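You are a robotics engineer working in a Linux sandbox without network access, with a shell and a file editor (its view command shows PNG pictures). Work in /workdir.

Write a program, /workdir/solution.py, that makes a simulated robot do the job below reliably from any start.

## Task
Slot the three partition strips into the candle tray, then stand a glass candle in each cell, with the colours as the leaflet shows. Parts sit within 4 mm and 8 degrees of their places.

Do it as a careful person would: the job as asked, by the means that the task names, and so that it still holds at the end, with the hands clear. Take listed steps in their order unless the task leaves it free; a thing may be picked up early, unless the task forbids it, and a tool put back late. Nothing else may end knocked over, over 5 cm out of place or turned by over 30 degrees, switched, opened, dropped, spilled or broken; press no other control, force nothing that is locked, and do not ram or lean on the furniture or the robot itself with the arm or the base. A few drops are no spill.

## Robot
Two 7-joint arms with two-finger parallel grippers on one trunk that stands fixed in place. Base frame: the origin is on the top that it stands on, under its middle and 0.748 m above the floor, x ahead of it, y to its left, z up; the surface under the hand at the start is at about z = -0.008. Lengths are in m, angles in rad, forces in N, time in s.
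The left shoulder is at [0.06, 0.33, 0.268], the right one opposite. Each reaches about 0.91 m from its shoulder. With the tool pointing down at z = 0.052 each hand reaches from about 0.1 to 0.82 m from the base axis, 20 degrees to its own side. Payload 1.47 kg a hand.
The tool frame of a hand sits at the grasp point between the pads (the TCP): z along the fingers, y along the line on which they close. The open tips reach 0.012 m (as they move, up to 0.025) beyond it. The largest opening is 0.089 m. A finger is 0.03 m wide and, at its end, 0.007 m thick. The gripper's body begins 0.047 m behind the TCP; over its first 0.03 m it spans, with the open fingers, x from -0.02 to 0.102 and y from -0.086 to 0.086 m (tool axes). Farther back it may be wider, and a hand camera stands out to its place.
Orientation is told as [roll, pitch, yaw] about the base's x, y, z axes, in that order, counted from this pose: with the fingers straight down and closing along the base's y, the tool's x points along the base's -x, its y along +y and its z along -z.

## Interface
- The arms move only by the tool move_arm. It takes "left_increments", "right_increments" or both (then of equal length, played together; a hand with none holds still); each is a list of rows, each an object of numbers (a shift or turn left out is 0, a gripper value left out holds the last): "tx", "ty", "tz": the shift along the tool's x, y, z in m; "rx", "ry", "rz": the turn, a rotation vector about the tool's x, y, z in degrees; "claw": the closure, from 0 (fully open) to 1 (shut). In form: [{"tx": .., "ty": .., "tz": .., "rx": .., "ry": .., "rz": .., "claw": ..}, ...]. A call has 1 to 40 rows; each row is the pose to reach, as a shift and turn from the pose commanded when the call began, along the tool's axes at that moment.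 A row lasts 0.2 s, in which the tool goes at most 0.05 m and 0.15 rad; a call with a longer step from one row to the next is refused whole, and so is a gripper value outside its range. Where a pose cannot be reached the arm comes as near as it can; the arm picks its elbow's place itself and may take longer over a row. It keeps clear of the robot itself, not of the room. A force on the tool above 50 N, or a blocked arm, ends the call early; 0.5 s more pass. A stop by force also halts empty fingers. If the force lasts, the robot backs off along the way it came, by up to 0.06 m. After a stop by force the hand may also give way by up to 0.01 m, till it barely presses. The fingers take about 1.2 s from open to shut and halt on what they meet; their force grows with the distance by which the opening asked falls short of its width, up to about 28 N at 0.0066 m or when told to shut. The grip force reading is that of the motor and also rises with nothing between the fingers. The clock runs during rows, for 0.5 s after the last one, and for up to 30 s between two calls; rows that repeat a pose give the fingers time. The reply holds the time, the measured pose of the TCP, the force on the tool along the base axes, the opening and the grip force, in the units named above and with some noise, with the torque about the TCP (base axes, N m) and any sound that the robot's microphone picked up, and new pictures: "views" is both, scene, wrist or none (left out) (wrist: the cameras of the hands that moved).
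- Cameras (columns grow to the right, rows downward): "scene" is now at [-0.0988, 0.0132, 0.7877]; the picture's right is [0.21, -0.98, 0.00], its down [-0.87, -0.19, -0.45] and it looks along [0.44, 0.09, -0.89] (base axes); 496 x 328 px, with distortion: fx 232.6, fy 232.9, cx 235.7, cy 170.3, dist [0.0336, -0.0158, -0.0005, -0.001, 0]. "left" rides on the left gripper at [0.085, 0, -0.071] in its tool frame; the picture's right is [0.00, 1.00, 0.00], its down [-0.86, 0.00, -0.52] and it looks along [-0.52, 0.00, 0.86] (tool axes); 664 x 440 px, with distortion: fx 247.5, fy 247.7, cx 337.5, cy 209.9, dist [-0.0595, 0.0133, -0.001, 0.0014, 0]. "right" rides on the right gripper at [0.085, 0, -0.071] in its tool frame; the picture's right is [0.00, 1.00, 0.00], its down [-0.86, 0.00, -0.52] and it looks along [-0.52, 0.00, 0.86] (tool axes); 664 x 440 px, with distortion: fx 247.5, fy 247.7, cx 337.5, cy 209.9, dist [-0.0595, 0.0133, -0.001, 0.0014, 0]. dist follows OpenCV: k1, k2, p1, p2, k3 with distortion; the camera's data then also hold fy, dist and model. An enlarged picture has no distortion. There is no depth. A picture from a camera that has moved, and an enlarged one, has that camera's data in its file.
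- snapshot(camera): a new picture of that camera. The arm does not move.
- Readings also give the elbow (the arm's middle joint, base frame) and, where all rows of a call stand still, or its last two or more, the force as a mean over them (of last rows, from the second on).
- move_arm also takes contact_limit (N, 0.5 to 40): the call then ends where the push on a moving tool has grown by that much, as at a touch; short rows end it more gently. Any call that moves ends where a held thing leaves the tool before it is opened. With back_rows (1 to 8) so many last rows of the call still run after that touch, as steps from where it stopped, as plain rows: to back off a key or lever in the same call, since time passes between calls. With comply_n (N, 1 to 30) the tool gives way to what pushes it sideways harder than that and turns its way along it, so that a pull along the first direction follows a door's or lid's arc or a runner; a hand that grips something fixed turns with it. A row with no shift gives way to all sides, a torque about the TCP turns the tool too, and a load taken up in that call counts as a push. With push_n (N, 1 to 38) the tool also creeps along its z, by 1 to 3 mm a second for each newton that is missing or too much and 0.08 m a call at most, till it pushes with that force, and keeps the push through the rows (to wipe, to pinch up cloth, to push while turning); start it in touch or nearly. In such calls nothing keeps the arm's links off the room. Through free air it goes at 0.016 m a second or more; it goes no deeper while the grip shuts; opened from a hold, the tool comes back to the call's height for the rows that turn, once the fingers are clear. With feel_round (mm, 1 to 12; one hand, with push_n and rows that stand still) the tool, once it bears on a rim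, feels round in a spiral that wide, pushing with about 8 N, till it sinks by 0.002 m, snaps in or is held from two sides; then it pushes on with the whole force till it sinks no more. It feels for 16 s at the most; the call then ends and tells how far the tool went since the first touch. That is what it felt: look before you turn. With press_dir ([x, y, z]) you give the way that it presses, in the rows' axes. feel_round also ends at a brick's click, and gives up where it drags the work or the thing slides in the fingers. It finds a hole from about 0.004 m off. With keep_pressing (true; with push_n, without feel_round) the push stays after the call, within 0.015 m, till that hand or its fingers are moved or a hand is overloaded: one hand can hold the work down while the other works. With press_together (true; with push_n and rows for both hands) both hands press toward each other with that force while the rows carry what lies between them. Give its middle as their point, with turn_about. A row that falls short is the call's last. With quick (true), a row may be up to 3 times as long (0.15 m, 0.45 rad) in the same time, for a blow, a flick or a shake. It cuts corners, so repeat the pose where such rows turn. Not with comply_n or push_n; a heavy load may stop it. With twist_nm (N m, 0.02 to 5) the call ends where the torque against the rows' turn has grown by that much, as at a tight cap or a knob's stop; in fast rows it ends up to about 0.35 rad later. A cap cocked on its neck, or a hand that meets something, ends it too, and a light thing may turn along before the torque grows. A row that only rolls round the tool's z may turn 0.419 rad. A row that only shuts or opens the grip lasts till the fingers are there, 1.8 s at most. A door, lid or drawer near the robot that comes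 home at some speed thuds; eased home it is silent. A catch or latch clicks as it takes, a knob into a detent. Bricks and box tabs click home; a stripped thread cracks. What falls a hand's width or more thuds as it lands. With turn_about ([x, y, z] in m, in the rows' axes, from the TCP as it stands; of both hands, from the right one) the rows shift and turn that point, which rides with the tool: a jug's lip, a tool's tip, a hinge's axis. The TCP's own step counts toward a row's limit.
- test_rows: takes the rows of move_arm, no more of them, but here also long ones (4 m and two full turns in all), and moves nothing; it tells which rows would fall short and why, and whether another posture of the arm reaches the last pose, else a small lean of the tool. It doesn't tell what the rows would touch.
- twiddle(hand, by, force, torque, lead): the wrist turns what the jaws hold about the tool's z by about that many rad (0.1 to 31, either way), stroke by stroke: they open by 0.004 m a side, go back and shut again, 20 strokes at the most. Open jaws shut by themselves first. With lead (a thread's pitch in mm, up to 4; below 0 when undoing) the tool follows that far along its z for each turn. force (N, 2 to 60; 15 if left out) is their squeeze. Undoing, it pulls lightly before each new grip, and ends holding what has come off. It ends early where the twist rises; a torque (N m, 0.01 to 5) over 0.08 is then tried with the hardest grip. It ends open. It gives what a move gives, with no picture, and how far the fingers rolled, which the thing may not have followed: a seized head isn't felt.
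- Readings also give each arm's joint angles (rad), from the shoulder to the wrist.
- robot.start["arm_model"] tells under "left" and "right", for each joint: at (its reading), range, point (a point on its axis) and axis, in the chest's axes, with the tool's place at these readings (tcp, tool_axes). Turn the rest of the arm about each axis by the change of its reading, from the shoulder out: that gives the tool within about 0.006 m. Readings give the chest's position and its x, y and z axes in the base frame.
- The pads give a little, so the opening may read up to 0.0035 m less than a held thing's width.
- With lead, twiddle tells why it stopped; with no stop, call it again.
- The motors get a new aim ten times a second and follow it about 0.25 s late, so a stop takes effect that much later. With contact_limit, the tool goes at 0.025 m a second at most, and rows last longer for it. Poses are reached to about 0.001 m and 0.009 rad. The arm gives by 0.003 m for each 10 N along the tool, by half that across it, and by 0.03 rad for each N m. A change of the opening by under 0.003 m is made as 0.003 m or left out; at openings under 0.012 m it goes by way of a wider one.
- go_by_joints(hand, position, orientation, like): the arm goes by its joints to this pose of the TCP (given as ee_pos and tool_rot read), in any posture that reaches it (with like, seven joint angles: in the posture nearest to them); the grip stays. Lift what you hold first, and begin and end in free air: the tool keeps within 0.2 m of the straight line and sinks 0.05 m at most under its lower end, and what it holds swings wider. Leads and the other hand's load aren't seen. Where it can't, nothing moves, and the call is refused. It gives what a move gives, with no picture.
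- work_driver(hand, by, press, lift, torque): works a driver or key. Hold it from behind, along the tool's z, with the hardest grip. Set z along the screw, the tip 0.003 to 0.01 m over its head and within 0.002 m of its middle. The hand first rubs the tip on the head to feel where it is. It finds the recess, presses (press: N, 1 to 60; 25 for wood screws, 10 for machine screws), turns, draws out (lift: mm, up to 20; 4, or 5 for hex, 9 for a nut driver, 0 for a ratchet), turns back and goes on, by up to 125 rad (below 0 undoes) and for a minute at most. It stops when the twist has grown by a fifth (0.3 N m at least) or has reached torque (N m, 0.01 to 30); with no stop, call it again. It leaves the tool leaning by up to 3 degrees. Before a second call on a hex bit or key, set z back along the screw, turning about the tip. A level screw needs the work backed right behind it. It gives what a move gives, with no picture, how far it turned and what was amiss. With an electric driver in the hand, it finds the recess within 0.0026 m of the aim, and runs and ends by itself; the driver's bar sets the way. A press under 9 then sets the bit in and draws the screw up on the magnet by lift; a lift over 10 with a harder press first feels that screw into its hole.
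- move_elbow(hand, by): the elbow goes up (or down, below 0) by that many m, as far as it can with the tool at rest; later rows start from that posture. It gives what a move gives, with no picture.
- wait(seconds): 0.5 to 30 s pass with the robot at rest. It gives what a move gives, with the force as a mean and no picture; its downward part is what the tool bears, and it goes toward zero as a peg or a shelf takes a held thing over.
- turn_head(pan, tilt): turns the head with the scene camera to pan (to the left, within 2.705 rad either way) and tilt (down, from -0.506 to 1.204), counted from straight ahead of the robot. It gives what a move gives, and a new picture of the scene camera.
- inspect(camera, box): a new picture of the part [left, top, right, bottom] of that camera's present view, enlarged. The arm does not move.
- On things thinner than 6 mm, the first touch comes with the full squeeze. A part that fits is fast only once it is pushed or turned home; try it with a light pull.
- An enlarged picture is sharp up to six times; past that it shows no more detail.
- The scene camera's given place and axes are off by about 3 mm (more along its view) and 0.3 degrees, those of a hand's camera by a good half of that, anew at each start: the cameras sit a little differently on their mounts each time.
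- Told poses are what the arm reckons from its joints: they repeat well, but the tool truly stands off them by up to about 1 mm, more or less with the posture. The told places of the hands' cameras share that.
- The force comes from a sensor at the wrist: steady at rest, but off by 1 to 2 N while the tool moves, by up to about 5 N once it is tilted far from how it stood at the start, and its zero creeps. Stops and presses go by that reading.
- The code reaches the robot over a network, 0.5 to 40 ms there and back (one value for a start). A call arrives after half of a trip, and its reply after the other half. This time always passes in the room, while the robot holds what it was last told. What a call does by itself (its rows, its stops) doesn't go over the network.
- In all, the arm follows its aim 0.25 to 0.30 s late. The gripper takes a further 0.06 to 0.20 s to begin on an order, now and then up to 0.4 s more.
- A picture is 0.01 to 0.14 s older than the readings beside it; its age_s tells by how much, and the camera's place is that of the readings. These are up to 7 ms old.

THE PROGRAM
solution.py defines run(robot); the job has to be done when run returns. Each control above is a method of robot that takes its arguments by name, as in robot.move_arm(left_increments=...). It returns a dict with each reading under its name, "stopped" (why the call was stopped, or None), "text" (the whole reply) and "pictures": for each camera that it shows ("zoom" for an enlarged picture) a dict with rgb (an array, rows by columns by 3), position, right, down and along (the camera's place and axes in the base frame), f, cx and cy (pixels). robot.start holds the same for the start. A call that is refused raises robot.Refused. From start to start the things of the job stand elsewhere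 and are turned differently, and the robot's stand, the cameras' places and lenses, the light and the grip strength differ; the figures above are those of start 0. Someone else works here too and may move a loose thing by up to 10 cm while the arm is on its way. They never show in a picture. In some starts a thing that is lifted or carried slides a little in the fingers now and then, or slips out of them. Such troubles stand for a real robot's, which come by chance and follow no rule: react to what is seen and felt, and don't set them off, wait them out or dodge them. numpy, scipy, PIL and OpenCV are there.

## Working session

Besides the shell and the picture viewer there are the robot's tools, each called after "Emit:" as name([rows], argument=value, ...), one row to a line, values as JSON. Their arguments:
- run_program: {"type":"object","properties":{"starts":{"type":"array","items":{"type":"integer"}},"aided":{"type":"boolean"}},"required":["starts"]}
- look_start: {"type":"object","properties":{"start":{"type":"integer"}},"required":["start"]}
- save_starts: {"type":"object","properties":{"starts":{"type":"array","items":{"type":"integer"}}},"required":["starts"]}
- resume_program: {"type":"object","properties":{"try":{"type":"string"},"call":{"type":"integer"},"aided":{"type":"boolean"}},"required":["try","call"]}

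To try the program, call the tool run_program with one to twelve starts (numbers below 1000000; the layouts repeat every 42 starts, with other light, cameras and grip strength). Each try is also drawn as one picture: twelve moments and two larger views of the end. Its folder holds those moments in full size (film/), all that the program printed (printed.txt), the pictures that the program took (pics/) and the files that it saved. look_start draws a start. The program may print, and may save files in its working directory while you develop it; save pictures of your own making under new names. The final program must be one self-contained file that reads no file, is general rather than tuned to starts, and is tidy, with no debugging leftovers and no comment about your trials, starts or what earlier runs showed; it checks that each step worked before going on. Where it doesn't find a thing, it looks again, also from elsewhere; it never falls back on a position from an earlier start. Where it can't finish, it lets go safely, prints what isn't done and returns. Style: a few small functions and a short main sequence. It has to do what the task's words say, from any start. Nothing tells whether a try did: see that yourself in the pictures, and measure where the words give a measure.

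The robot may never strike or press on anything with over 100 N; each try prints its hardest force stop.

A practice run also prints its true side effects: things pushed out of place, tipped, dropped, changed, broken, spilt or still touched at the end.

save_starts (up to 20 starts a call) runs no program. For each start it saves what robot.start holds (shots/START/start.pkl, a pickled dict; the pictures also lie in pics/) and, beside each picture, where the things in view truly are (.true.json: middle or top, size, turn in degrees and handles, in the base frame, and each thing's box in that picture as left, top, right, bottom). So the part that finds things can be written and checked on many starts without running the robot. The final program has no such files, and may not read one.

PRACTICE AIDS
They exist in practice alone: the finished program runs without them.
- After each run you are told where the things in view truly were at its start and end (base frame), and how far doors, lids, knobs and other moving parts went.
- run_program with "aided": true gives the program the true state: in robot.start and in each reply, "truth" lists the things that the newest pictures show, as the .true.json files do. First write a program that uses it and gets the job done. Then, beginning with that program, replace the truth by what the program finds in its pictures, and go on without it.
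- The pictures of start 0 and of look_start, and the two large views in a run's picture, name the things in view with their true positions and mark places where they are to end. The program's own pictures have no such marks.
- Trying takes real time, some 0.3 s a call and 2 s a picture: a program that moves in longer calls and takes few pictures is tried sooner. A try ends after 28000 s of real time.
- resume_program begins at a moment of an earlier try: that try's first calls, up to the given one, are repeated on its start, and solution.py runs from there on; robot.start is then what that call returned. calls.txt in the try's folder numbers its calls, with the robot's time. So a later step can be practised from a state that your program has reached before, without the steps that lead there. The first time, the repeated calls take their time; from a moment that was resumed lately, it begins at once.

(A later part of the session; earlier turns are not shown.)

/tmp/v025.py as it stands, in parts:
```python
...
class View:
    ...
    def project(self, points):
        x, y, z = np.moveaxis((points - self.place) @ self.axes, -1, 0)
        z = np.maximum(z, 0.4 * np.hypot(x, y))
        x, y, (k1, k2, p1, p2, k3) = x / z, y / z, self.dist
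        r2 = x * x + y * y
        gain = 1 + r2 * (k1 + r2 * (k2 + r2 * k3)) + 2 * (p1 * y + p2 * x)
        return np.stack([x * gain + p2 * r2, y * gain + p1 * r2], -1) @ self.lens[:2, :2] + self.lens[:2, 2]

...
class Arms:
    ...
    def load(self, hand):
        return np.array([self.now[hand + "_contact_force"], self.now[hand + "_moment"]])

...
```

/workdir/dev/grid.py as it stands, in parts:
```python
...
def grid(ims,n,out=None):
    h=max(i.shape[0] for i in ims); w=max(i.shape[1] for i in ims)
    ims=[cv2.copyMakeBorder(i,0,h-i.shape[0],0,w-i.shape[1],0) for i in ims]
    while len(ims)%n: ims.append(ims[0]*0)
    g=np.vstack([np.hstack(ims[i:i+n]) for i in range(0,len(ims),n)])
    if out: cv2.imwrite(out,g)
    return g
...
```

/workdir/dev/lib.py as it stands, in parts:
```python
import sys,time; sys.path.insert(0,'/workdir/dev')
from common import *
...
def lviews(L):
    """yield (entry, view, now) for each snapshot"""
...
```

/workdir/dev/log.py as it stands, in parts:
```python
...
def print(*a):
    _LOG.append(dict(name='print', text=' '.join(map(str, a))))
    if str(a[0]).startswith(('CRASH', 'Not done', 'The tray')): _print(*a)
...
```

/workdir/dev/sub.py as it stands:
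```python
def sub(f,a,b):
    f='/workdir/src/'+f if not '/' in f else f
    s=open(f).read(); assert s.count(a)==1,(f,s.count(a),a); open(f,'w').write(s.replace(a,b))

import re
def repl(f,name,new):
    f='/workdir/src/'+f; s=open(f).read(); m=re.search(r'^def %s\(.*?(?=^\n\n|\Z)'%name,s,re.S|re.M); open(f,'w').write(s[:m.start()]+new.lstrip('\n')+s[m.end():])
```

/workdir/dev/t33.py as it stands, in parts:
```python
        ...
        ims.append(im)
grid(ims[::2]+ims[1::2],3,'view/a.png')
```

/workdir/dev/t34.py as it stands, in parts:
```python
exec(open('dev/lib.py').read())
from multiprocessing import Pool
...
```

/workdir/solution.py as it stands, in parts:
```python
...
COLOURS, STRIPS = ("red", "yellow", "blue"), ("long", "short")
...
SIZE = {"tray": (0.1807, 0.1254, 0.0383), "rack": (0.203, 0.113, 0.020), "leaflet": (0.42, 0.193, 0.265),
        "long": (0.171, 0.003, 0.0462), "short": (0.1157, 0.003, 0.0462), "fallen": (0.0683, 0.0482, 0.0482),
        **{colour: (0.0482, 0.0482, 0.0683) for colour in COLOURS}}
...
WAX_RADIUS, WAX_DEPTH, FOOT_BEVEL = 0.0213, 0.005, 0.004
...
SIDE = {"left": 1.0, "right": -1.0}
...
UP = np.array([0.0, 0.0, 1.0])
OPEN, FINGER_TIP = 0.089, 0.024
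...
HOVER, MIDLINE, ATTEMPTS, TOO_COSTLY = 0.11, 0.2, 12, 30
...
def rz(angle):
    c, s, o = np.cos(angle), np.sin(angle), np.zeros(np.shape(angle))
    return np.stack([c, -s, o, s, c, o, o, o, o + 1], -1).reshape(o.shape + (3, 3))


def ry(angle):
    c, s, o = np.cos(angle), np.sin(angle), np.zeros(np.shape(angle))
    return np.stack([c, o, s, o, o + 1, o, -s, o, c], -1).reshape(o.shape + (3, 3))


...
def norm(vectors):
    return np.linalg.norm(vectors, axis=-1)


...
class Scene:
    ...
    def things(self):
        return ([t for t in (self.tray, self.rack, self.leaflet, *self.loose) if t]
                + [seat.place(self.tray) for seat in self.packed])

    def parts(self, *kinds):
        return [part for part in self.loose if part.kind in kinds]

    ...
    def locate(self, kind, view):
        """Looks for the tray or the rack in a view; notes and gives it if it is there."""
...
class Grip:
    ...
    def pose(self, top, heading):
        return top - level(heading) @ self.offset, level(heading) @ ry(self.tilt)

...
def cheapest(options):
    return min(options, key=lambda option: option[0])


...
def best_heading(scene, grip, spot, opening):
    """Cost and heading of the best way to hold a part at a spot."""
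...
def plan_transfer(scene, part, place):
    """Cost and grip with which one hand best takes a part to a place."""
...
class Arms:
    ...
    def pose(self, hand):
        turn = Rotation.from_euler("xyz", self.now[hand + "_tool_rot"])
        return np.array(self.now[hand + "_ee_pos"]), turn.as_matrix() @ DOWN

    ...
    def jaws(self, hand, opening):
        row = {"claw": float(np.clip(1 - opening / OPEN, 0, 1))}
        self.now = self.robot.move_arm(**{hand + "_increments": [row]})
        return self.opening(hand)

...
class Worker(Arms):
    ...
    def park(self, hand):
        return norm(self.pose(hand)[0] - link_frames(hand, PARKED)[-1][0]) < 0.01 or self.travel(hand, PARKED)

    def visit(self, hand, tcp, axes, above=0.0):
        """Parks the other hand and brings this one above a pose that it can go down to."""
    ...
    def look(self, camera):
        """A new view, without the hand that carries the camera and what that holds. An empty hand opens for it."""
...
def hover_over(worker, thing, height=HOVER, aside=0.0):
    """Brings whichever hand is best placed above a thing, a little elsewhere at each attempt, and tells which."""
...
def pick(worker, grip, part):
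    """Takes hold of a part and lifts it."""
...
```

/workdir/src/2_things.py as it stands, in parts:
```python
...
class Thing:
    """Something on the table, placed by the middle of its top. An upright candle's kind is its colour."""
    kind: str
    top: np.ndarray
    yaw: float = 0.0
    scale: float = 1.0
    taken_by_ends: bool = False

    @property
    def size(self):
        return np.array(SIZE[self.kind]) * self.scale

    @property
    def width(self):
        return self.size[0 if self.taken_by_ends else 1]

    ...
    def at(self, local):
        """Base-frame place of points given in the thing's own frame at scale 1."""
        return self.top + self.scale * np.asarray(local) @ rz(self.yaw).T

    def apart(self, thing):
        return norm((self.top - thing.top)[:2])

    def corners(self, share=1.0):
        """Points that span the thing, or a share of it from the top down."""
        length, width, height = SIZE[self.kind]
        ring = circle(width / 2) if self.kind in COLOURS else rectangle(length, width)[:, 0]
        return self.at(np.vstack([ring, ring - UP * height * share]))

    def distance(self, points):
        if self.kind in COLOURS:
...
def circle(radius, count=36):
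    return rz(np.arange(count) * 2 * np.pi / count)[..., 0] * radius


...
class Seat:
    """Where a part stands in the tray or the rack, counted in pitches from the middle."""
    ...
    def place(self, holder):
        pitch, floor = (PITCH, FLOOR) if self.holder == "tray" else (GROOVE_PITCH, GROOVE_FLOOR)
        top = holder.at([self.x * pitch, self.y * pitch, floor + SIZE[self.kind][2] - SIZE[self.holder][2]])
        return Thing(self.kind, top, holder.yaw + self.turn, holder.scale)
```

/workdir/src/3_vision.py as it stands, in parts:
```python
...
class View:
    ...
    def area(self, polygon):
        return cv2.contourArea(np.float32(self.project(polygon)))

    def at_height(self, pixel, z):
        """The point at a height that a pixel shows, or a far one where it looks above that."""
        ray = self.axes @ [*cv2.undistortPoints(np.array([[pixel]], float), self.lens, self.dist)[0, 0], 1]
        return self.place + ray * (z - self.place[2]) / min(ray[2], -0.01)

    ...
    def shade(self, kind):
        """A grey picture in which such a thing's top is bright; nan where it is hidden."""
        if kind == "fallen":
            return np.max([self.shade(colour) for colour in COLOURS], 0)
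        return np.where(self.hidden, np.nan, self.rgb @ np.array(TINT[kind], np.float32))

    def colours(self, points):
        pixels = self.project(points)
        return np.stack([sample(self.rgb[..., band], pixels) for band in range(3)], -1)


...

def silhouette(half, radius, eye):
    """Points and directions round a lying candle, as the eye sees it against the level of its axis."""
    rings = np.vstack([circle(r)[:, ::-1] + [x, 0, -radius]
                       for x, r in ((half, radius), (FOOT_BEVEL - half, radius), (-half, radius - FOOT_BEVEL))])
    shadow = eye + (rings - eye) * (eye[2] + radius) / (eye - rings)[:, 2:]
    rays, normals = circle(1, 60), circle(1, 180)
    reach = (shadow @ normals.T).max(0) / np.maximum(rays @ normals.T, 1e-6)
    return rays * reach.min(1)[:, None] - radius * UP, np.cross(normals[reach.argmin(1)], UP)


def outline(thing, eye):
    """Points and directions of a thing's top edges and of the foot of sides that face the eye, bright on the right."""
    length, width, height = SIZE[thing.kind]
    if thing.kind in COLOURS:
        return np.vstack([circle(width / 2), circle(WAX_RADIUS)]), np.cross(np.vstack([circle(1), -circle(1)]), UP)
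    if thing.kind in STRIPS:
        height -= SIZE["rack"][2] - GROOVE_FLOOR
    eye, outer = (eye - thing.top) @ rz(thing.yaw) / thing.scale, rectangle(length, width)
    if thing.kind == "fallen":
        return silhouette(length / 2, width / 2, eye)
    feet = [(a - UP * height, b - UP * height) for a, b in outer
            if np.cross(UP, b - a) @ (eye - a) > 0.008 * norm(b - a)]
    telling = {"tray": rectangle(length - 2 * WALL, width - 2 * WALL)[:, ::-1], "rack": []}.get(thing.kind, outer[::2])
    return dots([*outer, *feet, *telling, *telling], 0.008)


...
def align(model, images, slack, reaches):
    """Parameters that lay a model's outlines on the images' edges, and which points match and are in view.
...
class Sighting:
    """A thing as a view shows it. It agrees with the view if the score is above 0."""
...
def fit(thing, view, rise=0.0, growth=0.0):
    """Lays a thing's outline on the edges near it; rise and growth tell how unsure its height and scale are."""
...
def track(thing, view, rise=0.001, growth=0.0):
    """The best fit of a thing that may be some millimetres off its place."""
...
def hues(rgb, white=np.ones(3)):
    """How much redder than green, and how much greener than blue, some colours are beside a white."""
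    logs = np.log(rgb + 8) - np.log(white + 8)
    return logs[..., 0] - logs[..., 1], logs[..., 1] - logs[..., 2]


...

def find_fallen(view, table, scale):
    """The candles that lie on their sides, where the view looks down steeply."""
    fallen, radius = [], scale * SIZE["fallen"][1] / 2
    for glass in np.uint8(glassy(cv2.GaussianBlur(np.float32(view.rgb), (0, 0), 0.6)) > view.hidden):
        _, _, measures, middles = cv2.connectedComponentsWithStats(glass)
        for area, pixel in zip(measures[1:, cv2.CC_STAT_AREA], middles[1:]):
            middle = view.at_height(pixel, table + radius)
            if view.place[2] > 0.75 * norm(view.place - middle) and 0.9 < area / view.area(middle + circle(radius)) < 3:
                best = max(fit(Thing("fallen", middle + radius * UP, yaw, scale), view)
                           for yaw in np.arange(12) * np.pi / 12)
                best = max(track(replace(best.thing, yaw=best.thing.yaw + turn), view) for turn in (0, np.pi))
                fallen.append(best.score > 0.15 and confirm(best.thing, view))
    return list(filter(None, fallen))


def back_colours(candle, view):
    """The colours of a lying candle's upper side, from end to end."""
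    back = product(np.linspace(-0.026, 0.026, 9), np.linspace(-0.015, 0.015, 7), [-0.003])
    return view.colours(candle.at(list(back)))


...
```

```bash
cd /workdir; cat > /tmp/e1.py <<'E'
import sys; sys.path.insert(0,'/workdir/dev')
from sub import *
# --- things
T='2_things.py'
sub(T,'''    """Something on the table, placed by the middle of its top. An upright candle's kind is its colour."""''',
'''    """Something on the table, placed by the middle of its top. An upright candle's kind is its colour.

    A fallen candle is placed as if it lay level; it may be perched that far above the table and pitch upward.
    """''')
sub(T,'''    taken_by_ends: bool = False
''','''    perch: float = 0.0
    pitch: float = 0.0
    taken_by_ends: bool = False
''')
sub(T,'''    def apart(self, thing):''','''    def pitched(self, body):
        """Points given from a fallen candle's middle, x along its axis, in the thing's own frame."""
        return np.asarray(body) @ ry(self.pitch) - UP * SIZE["fallen"][2] / 2

    def flipped(self):
        return replace(self, yaw=self.yaw + np.pi, pitch=-self.pitch)

    def apart(self, thing):''')
sub(T,'''        length, width, height = SIZE[self.kind]
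        ring =''','''        length, width, height = SIZE[self.kind]
        if self.kind == "fallen":
            rings = ((length / 2, 0), (FOOT_BEVEL - length / 2, 0), (-length / 2, FOOT_BEVEL))
            return self.at(self.pitched(np.vstack([circle(width / 2 - cut)[:, ::-1] + [x, 0, 0] for x, cut in rings])))
        ring =''')
# --- vision
V='3_vision.py'
repl(V,'silhouette','''
def silhouette(candle, eye):
    """Points and directions round a fallen candle, as the eye sees it against the level of its middle."""
    body, middle = Thing("fallen", 0 * UP, pitch=candle.pitch).corners(), candle.pitched(0 * UP)
    shadow = eye + (body - eye) * (eye - middle)[2] / (eye - body)[:, 2:]
    rays, normals = circle(1, 60), circle(1, 180)
    reach = (shadow @ normals.T).max(0) / np.maximum(rays @ normals.T, 1e-6)
    return middle + rays * reach.min(1)[:, None], np.cross(normals[reach.argmin(1)], UP)
''')
sub(V,'return silhouette(length / 2, width / 2, eye)','return silhouette(thing, eye)')
repl(V,'glassy','''
def glassiness(rgb):
    """How red, how yellow and how blue some colours are; the candles' glass lies above 1."""
    warm, sunny = hues(rgb + 17)
    return np.array([warm / 0.42, sunny / 0.7 * (abs(warm) < 0.3 * sunny), -(warm + sunny) / 0.5])


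@dataclass
class Patch:
    """A patch of glass in a view: its middle pixel, its colour, and a candle that might show so."""
    pixel: np.ndarray
    rgb: np.ndarray
    candle: Thing

    @property
    def colour(self):
        return COLOURS[glassiness(self.rgb).argmax()]


def glass_patches(view, table, scale, perch, least):
    """The patches of glass at least that share of a candle's end in size, where the view looks down steeply."""
    patches, radius, rgb = [], scale * SIZE["fallen"][1] / 2, cv2.GaussianBlur(np.float32(view.rgb), (0, 0), 0.6)
    for glass, strength in product(glassiness(rgb) * (view.hidden == 0), (1.0, 0.75, 1.4)):
        _, labels, measures, _ = cv2.connectedComponentsWithStats(np.uint8(glass > strength))
        for label in 1 + np.flatnonzero(measures[1:, cv2.CC_STAT_AREA] > 50):
            corner, extent, (area,) = np.split(measures[label], [2, 4])
            pixel = corner + (extent - 1) / 2
            middle = view.at_height(pixel, table + perch + radius)
            due, candle = view.area(middle + circle(radius)), Thing("fallen", middle + radius * UP, 0.0, scale, perch)
            if (view.place[2] > 0.75 * norm(view.place - middle) and area > least * due and extent.max() ** 2 < 9 * due
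                    and all(candle.apart(patch.candle) > 0.006 for patch in patches)):
                patches.append(Patch(pixel, np.median(rgb[labels == label], 0), candle))
    return patches
''')
repl(V,'find_fallen','''
def find_fallen(view, table, scale):
    """The candles that lie flat on the table."""
    fallen, back = [], list(product(np.linspace(-0.026, 0.026, 9), np.linspace(-0.015, 0.015, 7), [-0.003]))
    for patch in glass_patches(view, table, scale, 0.0, 0.9):
        best = max(fit(replace(patch.candle, yaw=yaw), view) for yaw in np.arange(12) * np.pi / 12)
        best = max(track(best.thing, view), track(best.thing.flipped(), view))
        if best and best.score > 0.15 and np.mean(likeness(view.colours(best.thing.at(back)), patch.rgb) > 0.4) > 0.7:
            fallen.append(best.thing)
    return fallen
''')
repl(V,'back_colours','''
def likeness(rgb, glass):
    """How much of a glass's hue some colours have, whatever their brightness."""
    hue = np.array(hues(glass))
    return hue @ hues(rgb * glass.max() / (rgb.max(-1, keepdims=True) + 0.1)) / (hue @ hue)


def fit_askew(candle, views, reaches):
    """Lays a fallen candle's outline on its edges in several views, at any height and pitch."""
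    def moved(x):
        return replace(candle, top=candle.top + x[:3], perch=candle.perch + x[2],
                       yaw=candle.yaw + x[3], pitch=candle.pitch + x[4])

    def model(x):
        outlines = [silhouette_in(moved(x), view) for view in views]
        return outlines

    x, matched, in_view = align(model, [view.shade("fallen") for view in views],
                                np.array([0.005, 0.005, 0.008, 0.2, 0.2]), reaches)
    return Sighting(moved(x), matched.mean() - 0.6 * in_view.mean(), True)


def silhouette_in(candle, view):
    points, ways = outline(candle, view.place)
    return view, candle.at(points), ways @ rz(candle.yaw).T
''')
E
python /tmp/e1.py; cat > /tmp/e2.py <<'E'
import sys; sys.path.insert(0,'/workdir/dev')
from sub import *
import shutil,os
# data collection uses the previous sources
os.system('cat /workdir/bak/src025/*.py /workdir/dev/x4.py /workdir/dev/log.py > /workdir/solution.py')
E
cat > dev/x4.py <<'E'

# ---- dev: let candles fall on and beside the tray, and record views of them
_pack = pack
def pack(worker, seat):
    scene = worker.scene; rng = np.random.default_rng(int(abs(scene.table) * 1e8)); k = 3 + rng.integers(0, 4)
    if len(scene.packed) < k:
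        return _pack(worker, seat)
    if worker.attempt > 2: raise RuntimeError('done')
    for colour in COLOURS:
        if colour in worker.__dict__.setdefault('done', []) or not scene.parts(colour): continue
        _, grip, part = cheapest((*plan_transfer(scene, part, seat.place(scene.tray)), part) for part in scene.parts(colour))
        if not grip: continue
        pick(worker, grip, part); n = len(worker.done); worker.done.append(colour)
        spot = Seat(colour, 'tray', rng.uniform(-1.6, 1.6), rng.uniform(-1.0, 0.2 if k > 3 else 1.0)).place(scene.tray) if n < 2 else Seat(colour, 'rack', rng.uniform(-2.5, 2.5), rng.uniform(-1.7, 1.7)).place(scene.rack)
        tcp, axes = grip.pose(spot.top + HOVER * UP, best_heading(scene, grip, replace(spot, top=spot.top + HOVER * UP), spot.width)[1])
        worker.visit(grip.hand, tcp, axes); worker.grip = None
        worker.jaws(grip.hand, OPEN); worker.robot.wait(seconds=2); print('DEV dropped', colour, spot.top.round(3))
        T = worker.robot.snapshot(camera=grip.hand)['truth']
        known = [t.top for t in scene.things() if t.kind in COLOURS] + worker.__dict__.setdefault('at', [])
        c = np.array(max((t['centre'] for t in T if 'glass' in t['name']), key=lambda c: min([norm((p - c)[:2]) for p in known] + [0.04]) - 0.05 * norm((spot.top - c)[:2])))
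        worker.at.append(c); print('DEV at', colour, c.tolist())
        rough = Thing('fallen', np.r_[c[:2] + rng.normal(0, .008, 2), scene.table + 0.085], 0.0, scene.scale)
        for aside in (0.04, 0.13):
            h = hover_over(worker, replace(rough, kind='red'), aside=aside); scene.locate('tray', worker.look(h))
    for hand in SIDE: worker.park(hand)
    worker.look('scene')
    raise RuntimeError('done')
E
python /tmp/e2.py; wc -l solution.py
```

```text
1409 solution.py
```

Emit:
run_program(starts=[1,2,3,4,6,10,11,31,32,37,39,40], aided=true)

```text
start 1: the program ran to its end; ended at 411 s after 275 calls; force stops 0; side effects: none; picture: runs/028_start1/film.png
truly, at the start (base frame, m): candle tray middle [0.213, 0.169, 0.014], turned -17.0 degrees; long partition strip middle [0.295, 0.393, 0.024], turned -92.0 degrees; short partition strip middle [0.215, 0.396, 0.024], turned -92.0 degrees; short partition strip middle [0.255, 0.395, 0.024], turned -92.0 degrees; glass candle middle [0.142, -0.07, 0.029], turned -2.0 degrees; glass candle middle [0.229, -0.031, 0.029], turned -163.0 degrees; glass candle middle [0.335, -0.155, 0.029], turned 36.0 degrees; glass candle middle [0.097, -0.223, 0.029], turned -22.0 degrees; glass candle middle [0.315, 0.02, 0.029], turned 167.0 degrees; glass candle middle [0.375, 0.128, 0.029], turned -102.0 degrees; leaflet middle [0.59, 0.167, 0.126], turned -108.0 degrees; partition strip carton middle [0.672, -0.353, 0.067], turned -88.0 degrees
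truly, at the end (base frame, m): candle tray middle [0.211, 0.171, 0.014], turned -17.0 degrees; long partition strip middle [0.211, 0.171, 0.022], turned 163.0 degrees; short partition strip middle [0.184, 0.179, 0.022], turned -107.0 degrees; short partition strip middle [0.237, 0.163, 0.022], turned -107.0 degrees; glass candle middle [0.226, 0.194, 0.059], turned 10.0 degrees; glass candle middle [0.203, 0.144, 0.033], turned -150.0 degrees; glass candle middle [0.311, -0.208, 0.019], turned -24.0 degrees; glass candle middle [0.097, -0.223, 0.029], turned -22.0 degrees; glass candle middle [0.196, 0.268, 0.038], turned -156.0 degrees; glass candle middle [0.256, 0.129, 0.033], turned -164.0 degrees; partition strip carton middle [0.672, -0.353, 0.067], turned -88.0 degrees
CRASH RuntimeError('done') [('run', 1406), ('run', 1346), ('persist', 1329), ('pack', 1377)]
colours yrbybr table -0.0055 scale 0.9993 real 444 cpu 24

start 2: the program ran to its end; ended at 430 s after 293 calls; force stops 0; side effects: none; picture: runs/028_start2/film.png
truly, at the start (base frame, m): candle tray middle [0.275, 0.057, 0.017], turned -84.0 degrees; long partition strip middle [0.288, 0.297, 0.027], turned -91.0 degrees; short partition strip middle [0.208, 0.299, 0.027], turned -91.0 degrees; short partition strip middle [0.248, 0.298, 0.027], turned -91.0 degrees; glass candle middle [0.397, 0.024, 0.032], turned 123.0 degrees; glass candle middle [0.151, -0.223, 0.032], turned -155.0 degrees; glass candle middle [0.299, -0.177, 0.032], turned -146.0 degrees; glass candle middle [0.127, -0.012, 0.032], turned 144.0 degrees; glass candle middle [0.15, -0.098, 0.032], turned 71.0 degrees; glass candle middle [0.371, 0.263, 0.032], turned -75.0 degrees; leaflet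 middle [0.563, 0.052, 0.132], turned -95.0 degrees
truly, at the end (base frame, m): candle tray middle [0.275, 0.056, 0.017], turned -83.0 degrees; long partition strip middle [0.274, 0.056, 0.025], turned -83.0 degrees; short partition strip middle [0.272, 0.084, 0.025], turned -174.0 degrees; short partition strip middle [0.278, 0.029, 0.025], turned -173.0 degrees; glass candle middle [0.306, 0.007, 0.036], turned 135.0 degrees; glass candle middle [0.31, 0.008, 0.104], turned 93.0 degrees; glass candle middle [0.299, -0.177, 0.032], turned -146.0 degrees; glass candle middle [0.229, 0.328, 0.052], turned 13.0 degrees; glass candle middle [0.248, 0.053, 0.036], turned 128.0 degrees; glass candle middle [0.371, 0.263, 0.032], turned -75.0 degrees; partition strip carton middle [0.67, -0.447, 0.065], turned -87.0 degrees
CRASH RuntimeError('done') [('run', 1406), ('run', 1346), ('persist', 1329), ('pack', 1377)]
colours yrbybr table -0.0021 scale 0.9981 real 473 cpu 25

start 3: the program ran to its end; ended at 436 s after 298 calls; force stops 0; side effects: none; picture: runs/028_start3/film.png
truly, at the start (base frame, m): candle tray middle [0.265, 0.018, 0.016], turned -94.0 degrees; long partition strip middle [0.285, 0.217, 0.025], turned -88.0 degrees; short partition strip middle [0.21, 0.214, 0.025], turned -88.0 degrees; short partition strip middle [0.247, 0.216, 0.025], turned -88.0 degrees; glass candle middle [0.005, -0.101, 0.03], turned -3.0 degrees; glass candle middle [0.401, -0.105, 0.03], turned 113.0 degrees; glass candle middle [0.146, -0.226, 0.03], turned 81.0 degrees; glass candle middle [0.381, -0.19, 0.03], turned 41.0 degrees; glass candle middle [0.114, 0.091, 0.03], turned -108.0 degrees; glass candle middle [0.27, -0.144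, 0.03], turned -165.0 degrees; leaflet middle [0.584, -0.045, 0.14], turned -79.0 degrees
truly, at the end (base frame, m): candle tray middle [0.265, 0.02, 0.015], turned -94.0 degrees; long partition strip middle [0.264, 0.02, 0.023], turned -94.0 degrees; short partition strip middle [0.262, -0.006, 0.023], turned 175.0 degrees; short partition strip middle [0.266, 0.045, 0.023], turned 176.0 degrees; glass candle middle [0.383, 0.059, 0.02], turned 15.0 degrees; glass candle middle [0.239, 0.022, 0.033], turned 154.0 degrees; glass candle middle [0.206, 0.19, 0.048], turned -13.0 degrees; glass candle middle [0.243, 0.074, 0.033], turned 111.0 degrees; glass candle middle [0.618, 0.536, 0.02], turned 53.0 degrees; glass candle middle [0.235, -0.03, 0.033], turned -170.0 degrees; partition strip carton middle [0.719, -0.499, 0.07], turned -84.0 degrees
CRASH RuntimeError('done') [('run', 1406), ('run', 1346), ('persist', 1329), ('pack', 1377)]
colours yrbybr table -0.0026 scale 0.9324 real 476 cpu 26

start 4: the program ran to its end; ended at 446 s after 299 calls; force stops 0; side effects: none; picture: runs/028_start4/film.png
truly, at the start (base frame, m): candle tray middle [0.261, 0.003, 0.017], turned -105.0 degrees; long partition strip middle [0.324, 0.209, 0.027], turned -94.0 degrees; short partition strip middle [0.247, 0.215, 0.027], turned -94.0 degrees; short partition strip middle [0.286, 0.212, 0.027], turned -94.0 degrees; glass candle middle [0.307, -0.161, 0.032], turned 24.0 degrees; glass candle middle [0.251, -0.239, 0.032], turned 38.0 degrees; glass candle middle [0.373, -0.228, 0.032], turned -6.0 degrees; glass candle middle [0.474, -0.285, 0.032], turned -127.0 degrees; glass candle middle [0.4, -0.132, 0.032], turned -21.0 degrees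; glass candle middle [0.407, -0.04, 0.032], turned 73.0 degrees; leaflet middle [0.561, -0.026, 0.122], turned -90.0 degrees
truly, at the end (base frame, m): candle tray middle [0.262, 0.006, 0.017], turned -105.0 degrees; long partition strip middle [0.262, 0.007, 0.025], turned -105.0 degrees; short partition strip middle [0.269, 0.032, 0.025], turned 165.0 degrees; short partition strip middle [0.255, -0.019, 0.025], turned -15.0 degrees; glass candle middle [0.434, 0.152, 0.022], turned 179.0 degrees; glass candle middle [0.327, 0.045, 0.065], turned -48.0 degrees; glass candle middle [0.326, 0.402, 0.032], turned 5.0 degrees; glass candle middle [0.474, -0.285, 0.032], turned -127.0 degrees; glass candle middle [0.237, 0.014, 0.036], turned -24.0 degrees; glass candle middle [0.22, -0.039, 0.036], turned 90.0 degrees; partition strip carton middle [0.672, -0.553, 0.066], turned -90.0 degrees
CRASH RuntimeError('done') [('run', 1406), ('run', 1346), ('persist', 1329), ('pack', 1377)]
colours yrbybr table -0.0010 scale 0.9566 real 493 cpu 25

start 6: the program ran to its end; ended at 310 s after 206 calls; force stops 0; side effects: none; picture: runs/028_start6/film.png
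truly, at the start (base frame, m): candle tray middle [0.329, -0.11, 0.013], turned -8.0 degrees; long partition strip middle [0.294, 0.237, 0.023], turned -93.0 degrees; short partition strip middle [0.213, 0.24, 0.023], turned -93.0 degrees; short partition strip middle [0.253, 0.238, 0.023], turned -93.0 degrees; glass candle middle [0.179, -0.21, 0.028], turned 30.0 degrees; glass candle middle [0.138, 0.039, 0.028], turned 33.0 degrees; glass candle middle [0.271, -0.279, 0.028], turned 176.0 degrees; glass candle middle [0.106, -0.093, 0.028], turned 175.0 degrees; glass candle middle [0.184, -0.077, 0.028], turned 141.0 degrees; glass candle middle [0.073, -0.199, 0.028], turned 149.0 degrees; leaflet middle [0.566, 0.039, 0.127], turned -98.0 degrees; partition strip carton middle [0.659, -0.516, 0.068], turned -89.0 degrees
truly, at the end (base frame, m): candle tray middle [0.328, -0.11, 0.013], turned -8.0 degrees; long partition strip middle [0.328, -0.11, 0.021], turned -8.0 degrees; short partition strip middle [0.355, -0.114, 0.021], turned -98.0 degrees; short partition strip middle [0.301, -0.106, 0.021], turned -98.0 degrees; glass candle middle [0.334, -0.085, 0.053], turned 18.0 degrees; glass candle middle [0.138, 0.039, 0.028], turned 33.0 degrees; glass candle middle [0.271, -0.279, 0.028], turned 176.0 degrees; glass candle middle [0.408, 0.376, 0.018], turned -56.0 degrees; glass candle middle [0.223, 0.092, 0.018], turned 178.0 degrees; glass candle middle [0.073, -0.199, 0.028], turned 149.0 degrees; partition strip carton middle [0.659, -0.516, 0.068], turned -89.0 degrees
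CRASH RuntimeError('done') [('run', 1406), ('run', 1346), ('persist', 1329), ('pack', 1377)]
colours yrbybr table -0.0060 scale 1.0005 real 364 cpu 20

start 10: the program ran to its end; ended at 501 s after 333 calls; force stops 0; side effects: yellow candle is still touched; picture: runs/028_start10/film.png
truly, at the start (base frame, m): candle tray middle [0.211, 0.212, 0.015], turned -174.0 degrees; long partition strip middle [0.274, 0.39, 0.025], turned -87.0 degrees; short partition strip middle [0.198, 0.385, 0.025], turned -87.0 degrees; short partition strip middle [0.236, 0.387, 0.025], turned -87.0 degrees; glass candle middle [0.122, -0.021, 0.029], turned 166.0 degrees; glass candle middle [0.422, 0.067, 0.029], turned 9.0 degrees; glass candle middle [0.242, -0.114, 0.029], turned -92.0 degrees; glass candle middle [0.204, 0.043, 0.029], turned -42.0 degrees; glass candle middle [0.014, -0.149, 0.029], turned -30.0 degrees; glass candle middle [0.394, 0.252, 0.029], turned -27.0 degrees; leaflet middle [0.597, 0.187, 0.136], turned -81.0 degrees
truly, at the end (base frame, m): candle tray middle [0.21, 0.214, 0.015], turned -174.0 degrees; long partition strip middle [0.209, 0.214, 0.023], turned -174.0 degrees; short partition strip middle [0.235, 0.217, 0.023], turned 96.0 degrees; short partition strip middle [0.183, 0.212, 0.023], turned -84.0 degrees; glass candle middle [0.154, 0.236, 0.033], turned 141.0 degrees; glass candle middle [0.207, 0.24, 0.033], turned 60.0 degrees; glass candle middle [0.246, -0.112, 0.029], turned -90.0 degrees; glass candle middle [0.259, 0.247, 0.033], turned -93.0 degrees; glass candle middle [0.176, 0.301, 0.035], turned 113.0 degrees; glass candle middle [0.261, 0.191, 0.052], turned -38.0 degrees
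CRASH RuntimeError('done') [('run', 1406), ('run', 1346), ('persist', 1329), ('pack', 1377)]
colours yrbybr table -0.0038 scale 0.9527 real 555 cpu 26

start 11: the program ran to its end; ended at 346 s after 238 calls; force stops 0; side effects: none; picture: runs/028_start11/film.png
truly, at the start (base frame, m): candle tray middle [0.306, 0.164, 0.019], turned 164.0 degrees; long partition strip middle [0.327, 0.361, 0.029], turned -95.0 degrees; short partition strip middle [0.243, 0.368, 0.029], turned -95.0 degrees; short partition strip middle [0.285, 0.364, 0.029], turned -95.0 degrees; glass candle middle [0.03, -0.121, 0.035], turned 24.0 degrees; glass candle middle [0.199, -0.088, 0.035], turned -16.0 degrees; glass candle middle [0.385, 0.018, 0.035], turned 112.0 degrees; glass candle middle [0.375, -0.186, 0.035], turned 123.0 degrees; glass candle middle [0.165, -0.219, 0.035], turned -75.0 degrees; glass candle middle [0.283, -0.093, 0.035], turned -138.0 degrees; leaflet middle [0.584, -0.011, 0.122], turned -101.0 degrees
truly, at the end (base frame, m): candle tray middle [0.308, 0.164, 0.019], turned 164.0 degrees; long partition strip middle [0.309, 0.164, 0.027], turned 164.0 degrees; short partition strip middle [0.336, 0.157, 0.027], turned -106.0 degrees; short partition strip middle [0.28, 0.172, 0.027], turned -106.0 degrees; glass candle middle [0.002, -0.201, 0.035], turned 25.0 degrees; glass candle middle [0.453, 0.092, 0.024], turned 74.0 degrees; glass candle middle [0.384, 0.018, 0.035], turned 107.0 degrees; glass candle middle [0.375, -0.186, 0.035], turned 123.0 degrees; glass candle middle [0.165, -0.219, 0.035], turned -75.0 degrees; glass candle middle [0.222, 0.137, 0.075], turned -155.0 degrees; partition strip carton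 middle [0.665, -0.403, 0.066], turned -91.0 degrees
CRASH RuntimeError('done') [('run', 1406), ('run', 1346), ('persist', 1329), ('pack', 1377)]
colours yrbybr table -0.0012 scale 1.0496 real 389 cpu 23

start 31: the program ran to its end; ended at 314 s after 214 calls; force stops 0; side effects: none; picture: runs/028_start31/film.png
truly, at the start (base frame, m): candle tray middle [0.257, -0.018, 0.012], turned -81.0 degrees; long partition strip middle [0.285, 0.261, 0.023], turned -83.0 degrees; short partition strip middle [0.202, 0.251, 0.023], turned -83.0 degrees; short partition strip middle [0.244, 0.256, 0.023], turned -83.0 degrees; glass candle middle [0.194, -0.289, 0.028], turned -49.0 degrees; glass candle middle [0.132, -0.047, 0.028], turned 22.0 degrees; glass candle middle [0.394, 0.007, 0.028], turned -93.0 degrees; glass candle middle [0.364, -0.245, 0.028], turned -150.0 degrees; glass candle middle [0.238, -0.174, 0.028], turned -118.0 degrees; glass candle middle [0.391, -0.12, 0.028], turned -155.0 degrees; leaflet middle [0.583, 0.046, 0.136], turned -74.0 degrees
truly, at the end (base frame, m): candle tray middle [0.255, -0.017, 0.012], turned -82.0 degrees; long partition strip middle [0.255, -0.017, 0.021], turned -82.0 degrees; short partition strip middle [0.259, -0.045, 0.021], turned -172.0 degrees; short partition strip middle [0.251, 0.011, 0.021], turned -172.0 degrees; glass candle middle [0.194, -0.289, 0.028], turned -49.0 degrees; glass candle middle [0.225, 0.032, 0.054], turned 2.0 degrees; glass candle middle [0.137, 0.176, 0.018], turned -83.0 degrees; glass candle middle [0.364, -0.245, 0.028], turned -150.0 degrees; glass candle middle [0.238, -0.174, 0.028], turned -118.0 degrees; glass candle middle [0.282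, -0.012, 0.054], turned -129.0 degrees; partition strip carton middle [0.767, -0.422, 0.064], turned -79.0 degrees
CRASH RuntimeError('done') [('run', 1406), ('run', 1346), ('persist', 1329), ('pack', 1377)]
colours yrbybr table -0.0072 scale 1.0342 real 350 cpu 18

start 32: the program ran to its end; ended at 342 s after 234 calls; force stops 0; side effects: none; picture: runs/028_start32/film.png
truly, at the start (base frame, m): candle tray middle [0.211, 0.083, 0.019], turned 164.0 degrees; long partition strip middle [0.291, 0.283, 0.029], turned -93.0 degrees; short partition strip middle [0.21, 0.288, 0.029], turned -93.0 degrees; short partition strip middle [0.25, 0.286, 0.029], turned -93.0 degrees; glass candle middle [0.187, -0.2, 0.034], turned -155.0 degrees; glass candle middle [0.345, -0.08, 0.034], turned -32.0 degrees; glass candle middle [0.437, -0.242, 0.034], turned -16.0 degrees; glass candle middle [0.329, -0.219, 0.034], turned 42.0 degrees; glass candle middle [0.102, -0.202, 0.034], turned 37.0 degrees; glass candle middle [0.187, -0.113, 0.034], turned 176.0 degrees; leaflet middle [0.577, 0.088, 0.139], turned -80.0 degrees; partition strip carton middle [0.647, -0.474, 0.072], turned -89.0 degrees
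truly, at the end (base frame, m): candle tray middle [0.203, 0.086, 0.019], turned 163.0 degrees; long partition strip middle [0.203, 0.087, 0.027], turned 163.0 degrees; short partition strip middle [0.176, 0.095, 0.027], turned -106.0 degrees; short partition strip middle [0.23, 0.078, 0.027], turned -107.0 degrees; glass candle middle [0.187, -0.2, 0.034], turned -155.0 degrees; glass candle middle [0.112, 0.08, 0.073], turned -45.0 degrees; glass candle middle [0.437, -0.242, 0.034], turned -16.0 degrees; glass candle middle [0.322, 0.142, 0.024], turned 69.0 degrees; glass candle middle [0.102, -0.202, 0.034], turned 37.0 degrees; glass candle middle [0.205, 0.116, 0.064], turned 166.0 degrees; partition strip carton middle [0.647, -0.474, 0.072], turned -89.0 degrees
CRASH RuntimeError('done') [('run', 1406), ('run', 1346), ('persist', 1329), ('pack', 1377)]
colours yrbybr table -0.0011 scale 1.0098 real 372 cpu 20

start 37: the program ran to its end; ended at 329 s after 218 calls; force stops 0; side effects: none; picture: runs/028_start37/film.png
truly, at the start (base frame, m): candle tray middle [0.191, 0.08, 0.015], turned 170.0 degrees; long partition strip middle [0.316, 0.344, 0.025], turned -94.0 degrees; short partition strip middle [0.234, 0.35, 0.025], turned -94.0 degrees; short partition strip middle [0.275, 0.347, 0.025], turned -94.0 degrees; glass candle middle [0.074, -0.197, 0.031], turned 5.0 degrees; glass candle middle [0.26, -0.078, 0.031], turned 109.0 degrees; glass candle middle [0.386, 0.08, 0.031], turned 153.0 degrees; glass candle middle [0.348, -0.092, 0.031], turned 6.0 degrees; glass candle middle [0.124, -0.077, 0.031], turned -130.0 degrees; glass candle middle [0.326, -0.18, 0.031], turned -99.0 degrees; leaflet middle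 [0.577, 0.025, 0.123], turned -93.0 degrees
truly, at the end (base frame, m): candle tray middle [0.193, 0.082, 0.015], turned 170.0 degrees; long partition strip middle [0.193, 0.082, 0.023], turned 170.0 degrees; short partition strip middle [0.222, 0.077, 0.023], turned -100.0 degrees; short partition strip middle [0.165, 0.087, 0.023], turned -100.0 degrees; glass candle middle [0.074, -0.197, 0.031], turned 5.0 degrees; glass candle middle [0.198, 0.108, 0.056], turned 159.0 degrees; glass candle middle [0.387, 0.076, 0.031], turned 152.0 degrees; glass candle middle [0.348, -0.092, 0.031], turned 6.0 degrees; glass candle middle [0.124, -0.077, 0.031], turned -130.0 degrees; glass candle middle [0.245, 0.047, 0.056], turned -37.0 degrees; partition strip carton middle [0.666, -0.415, 0.06], turned -90.0 degrees
CRASH RuntimeError('done') [('run', 1406), ('run', 1346), ('persist', 1329), ('pack', 1377)]
colours yrbybr table -0.0048 scale 1.0264 real 368 cpu 19

start 39: the program ran to its end; ended at 384 s after 259 calls; force stops 0; side effects: none; picture: runs/028_start39/film.png
truly, at the start (base frame, m): candle tray middle [0.293, -0.012, 0.017], turned -37.0 degrees; long partition strip middle [0.299, 0.267, 0.027], turned -90.0 degrees; short partition strip middle [0.219, 0.267, 0.027], turned -90.0 degrees; short partition strip middle [0.259, 0.267, 0.027], turned -90.0 degrees; glass candle middle [0.316, -0.167, 0.032], turned -82.0 degrees; glass candle middle [0.395, 0.164, 0.032], turned 1.0 degrees; glass candle middle [0.321, -0.297, 0.032], turned 115.0 degrees; glass candle middle [0.121, -0.212, 0.032], turned -117.0 degrees; glass candle middle [0.29, 0.134, 0.032], turned -7.0 degrees; glass candle middle [0.186, -0.294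, 0.032], turned -80.0 degrees; leaflet middle [0.574, 0.057, 0.14], turned -94.0 degrees
truly, at the end (base frame, m): candle tray middle [0.293, -0.012, 0.017], turned -37.0 degrees; long partition strip middle [0.293, -0.012, 0.025], turned 143.0 degrees; short partition strip middle [0.315, -0.029, 0.025], turned -127.0 degrees; short partition strip middle [0.271, 0.005, 0.025], turned -127.0 degrees; glass candle middle [0.323, -0.082, 0.055], turned -76.0 degrees; glass candle middle [0.301, -0.018, 0.082], turned -56.0 degrees; glass candle middle [0.321, -0.297, 0.032], turned 115.0 degrees; glass candle middle [0.142, 0.235, 0.022], turned 39.0 degrees; glass candle middle [0.29, 0.134, 0.032], turned -7.0 degrees; glass candle middle [0.186, -0.294, 0.032], turned -80.0 degrees; partition strip carton middle [0.699, -0.468, 0.066], turned -86.0 degrees
CRASH RuntimeError('done') [('run', 1406), ('run', 1346), ('persist', 1329), ('pack', 1377)]
colours yrbybr table -0.0013 scale 0.9858 real 413 cpu 24

start 40: the program ran to its end; ended at 602 s after 398 calls; force stops 0; side effects: none; picture: runs/028_start40/film.png
truly, at the start (base frame, m): candle tray middle [0.378, 0.01, 0.013], turned -156.0 degrees; long partition strip middle [0.334, 0.238, 0.023], turned -95.0 degrees; short partition strip middle [0.256, 0.244, 0.023], turned -95.0 degrees; short partition strip middle [0.295, 0.241, 0.023], turned -95.0 degrees; glass candle middle [0.151, -0.257, 0.028], turned 111.0 degrees; glass candle middle [0.191, -0.133, 0.028], turned 108.0 degrees; glass candle middle [0.049, -0.201, 0.028], turned -101.0 degrees; glass candle middle [0.386, -0.141, 0.028], turned -112.0 degrees; glass candle middle [0.245, -0.222, 0.028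], turned 145.0 degrees; glass candle middle [0.133, -0.039, 0.028], turned 58.0 degrees; leaflet middle [0.617, 0.037, 0.118], turned -94.0 degrees; partition strip carton middle [0.675, -0.526, 0.066], turned -91.0 degrees
truly, at the end (base frame, m): candle tray middle [0.383, 0.014, 0.013], turned -155.0 degrees; long partition strip middle [0.383, 0.014, 0.021], turned -155.0 degrees; short partition strip middle [0.359, 0.003, 0.021], turned -65.0 degrees; short partition strip middle [0.407, 0.025, 0.021], turned -65.0 degrees; glass candle middle [0.531, -0.245, 0.018], turned -59.0 degrees; glass candle middle [0.372, 0.038, 0.032], turned 133.0 degrees; glass candle middle [0.307, 0.245, 0.047], turned 127.0 degrees; glass candle middle [0.421, 0.061, 0.032], turned -117.0 degrees; glass candle middle [0.456, -0.17, 0.018], turned 161.0 degrees; glass candle middle [0.323, 0.015, 0.032], turned 98.0 degrees; partition strip carton middle [0.675, -0.526, 0.066], turned -91.0 degrees
CRASH RuntimeError('done') [('run', 1406), ('run', 1346), ('persist', 1329), ('pack', 1377)]
colours yrbybr table -0.0052 scale 0.9716 real 605 cpu 31
```

```bash
cd /workdir; cat > dev/t37.py <<'E'
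exec(open('dev/lib.py').read())
D=[]; ims=[]
for f in sorted(glob.glob('runs/028_*/log.pkl')):
    L=pickle.load(open(f,'rb')); V={e['n']:(e,v) for e,v,_ in lviews(L)}
    for i,e in enumerate(L):
        if e['name']=='print' and e['text'].startswith('DEV at'):
            col=e['text'].split()[2]; c=np.array(eval(e['text'][e['text'].index('['):])); S=[V[x['n']] for x in L[i:] if x['name']=='snapshot'][:2]
            if len(S)<2 or any(x['args']['camera']=='scene' or 'pick' in x['stack'] for x,_ in S): continue
            t=min((t for t in S[0][0]['reply']['truth'] if 'glass' in t['name']),key=lambda t:norm(t['centre']-c))
            t2=min((t for t in S[1][0]['reply']['truth'] if 'glass' in t['name']),key=lambda u:norm(np.subtract(u['centre'],t['centre'])))
            k=len(D); D.append(dict(run=f[9:-8],col=col,t=t2,e={a:b for a,b in S[1][0].items() if a!='reply'},views=[v.__dict__ for _,v in S]))
            v=S[0][1]; p=v.project(np.array(t['centre'])).astype(int)+100; im=cv2.copyMakeBorder(v.rgb[:,:,::-1],200,200,200,200,0)[p[1]:p[1]+200,p[0]:p[0]+200].copy()
            cv2.putText(im,'%d %s t%d%s'%(k,col[0],t['tilt'],' mv' if norm(np.subtract(t2['centre'],t['centre']))>.002 else ''),(3,15),0,.55,(255,255,255),2); ims.append(im)
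pickle.dump(D,open('dev/drops.pkl','wb')); grid(ims,8,'view/a.png'); print(len(D))
E
python dev/t37.py
```

```text
36
```

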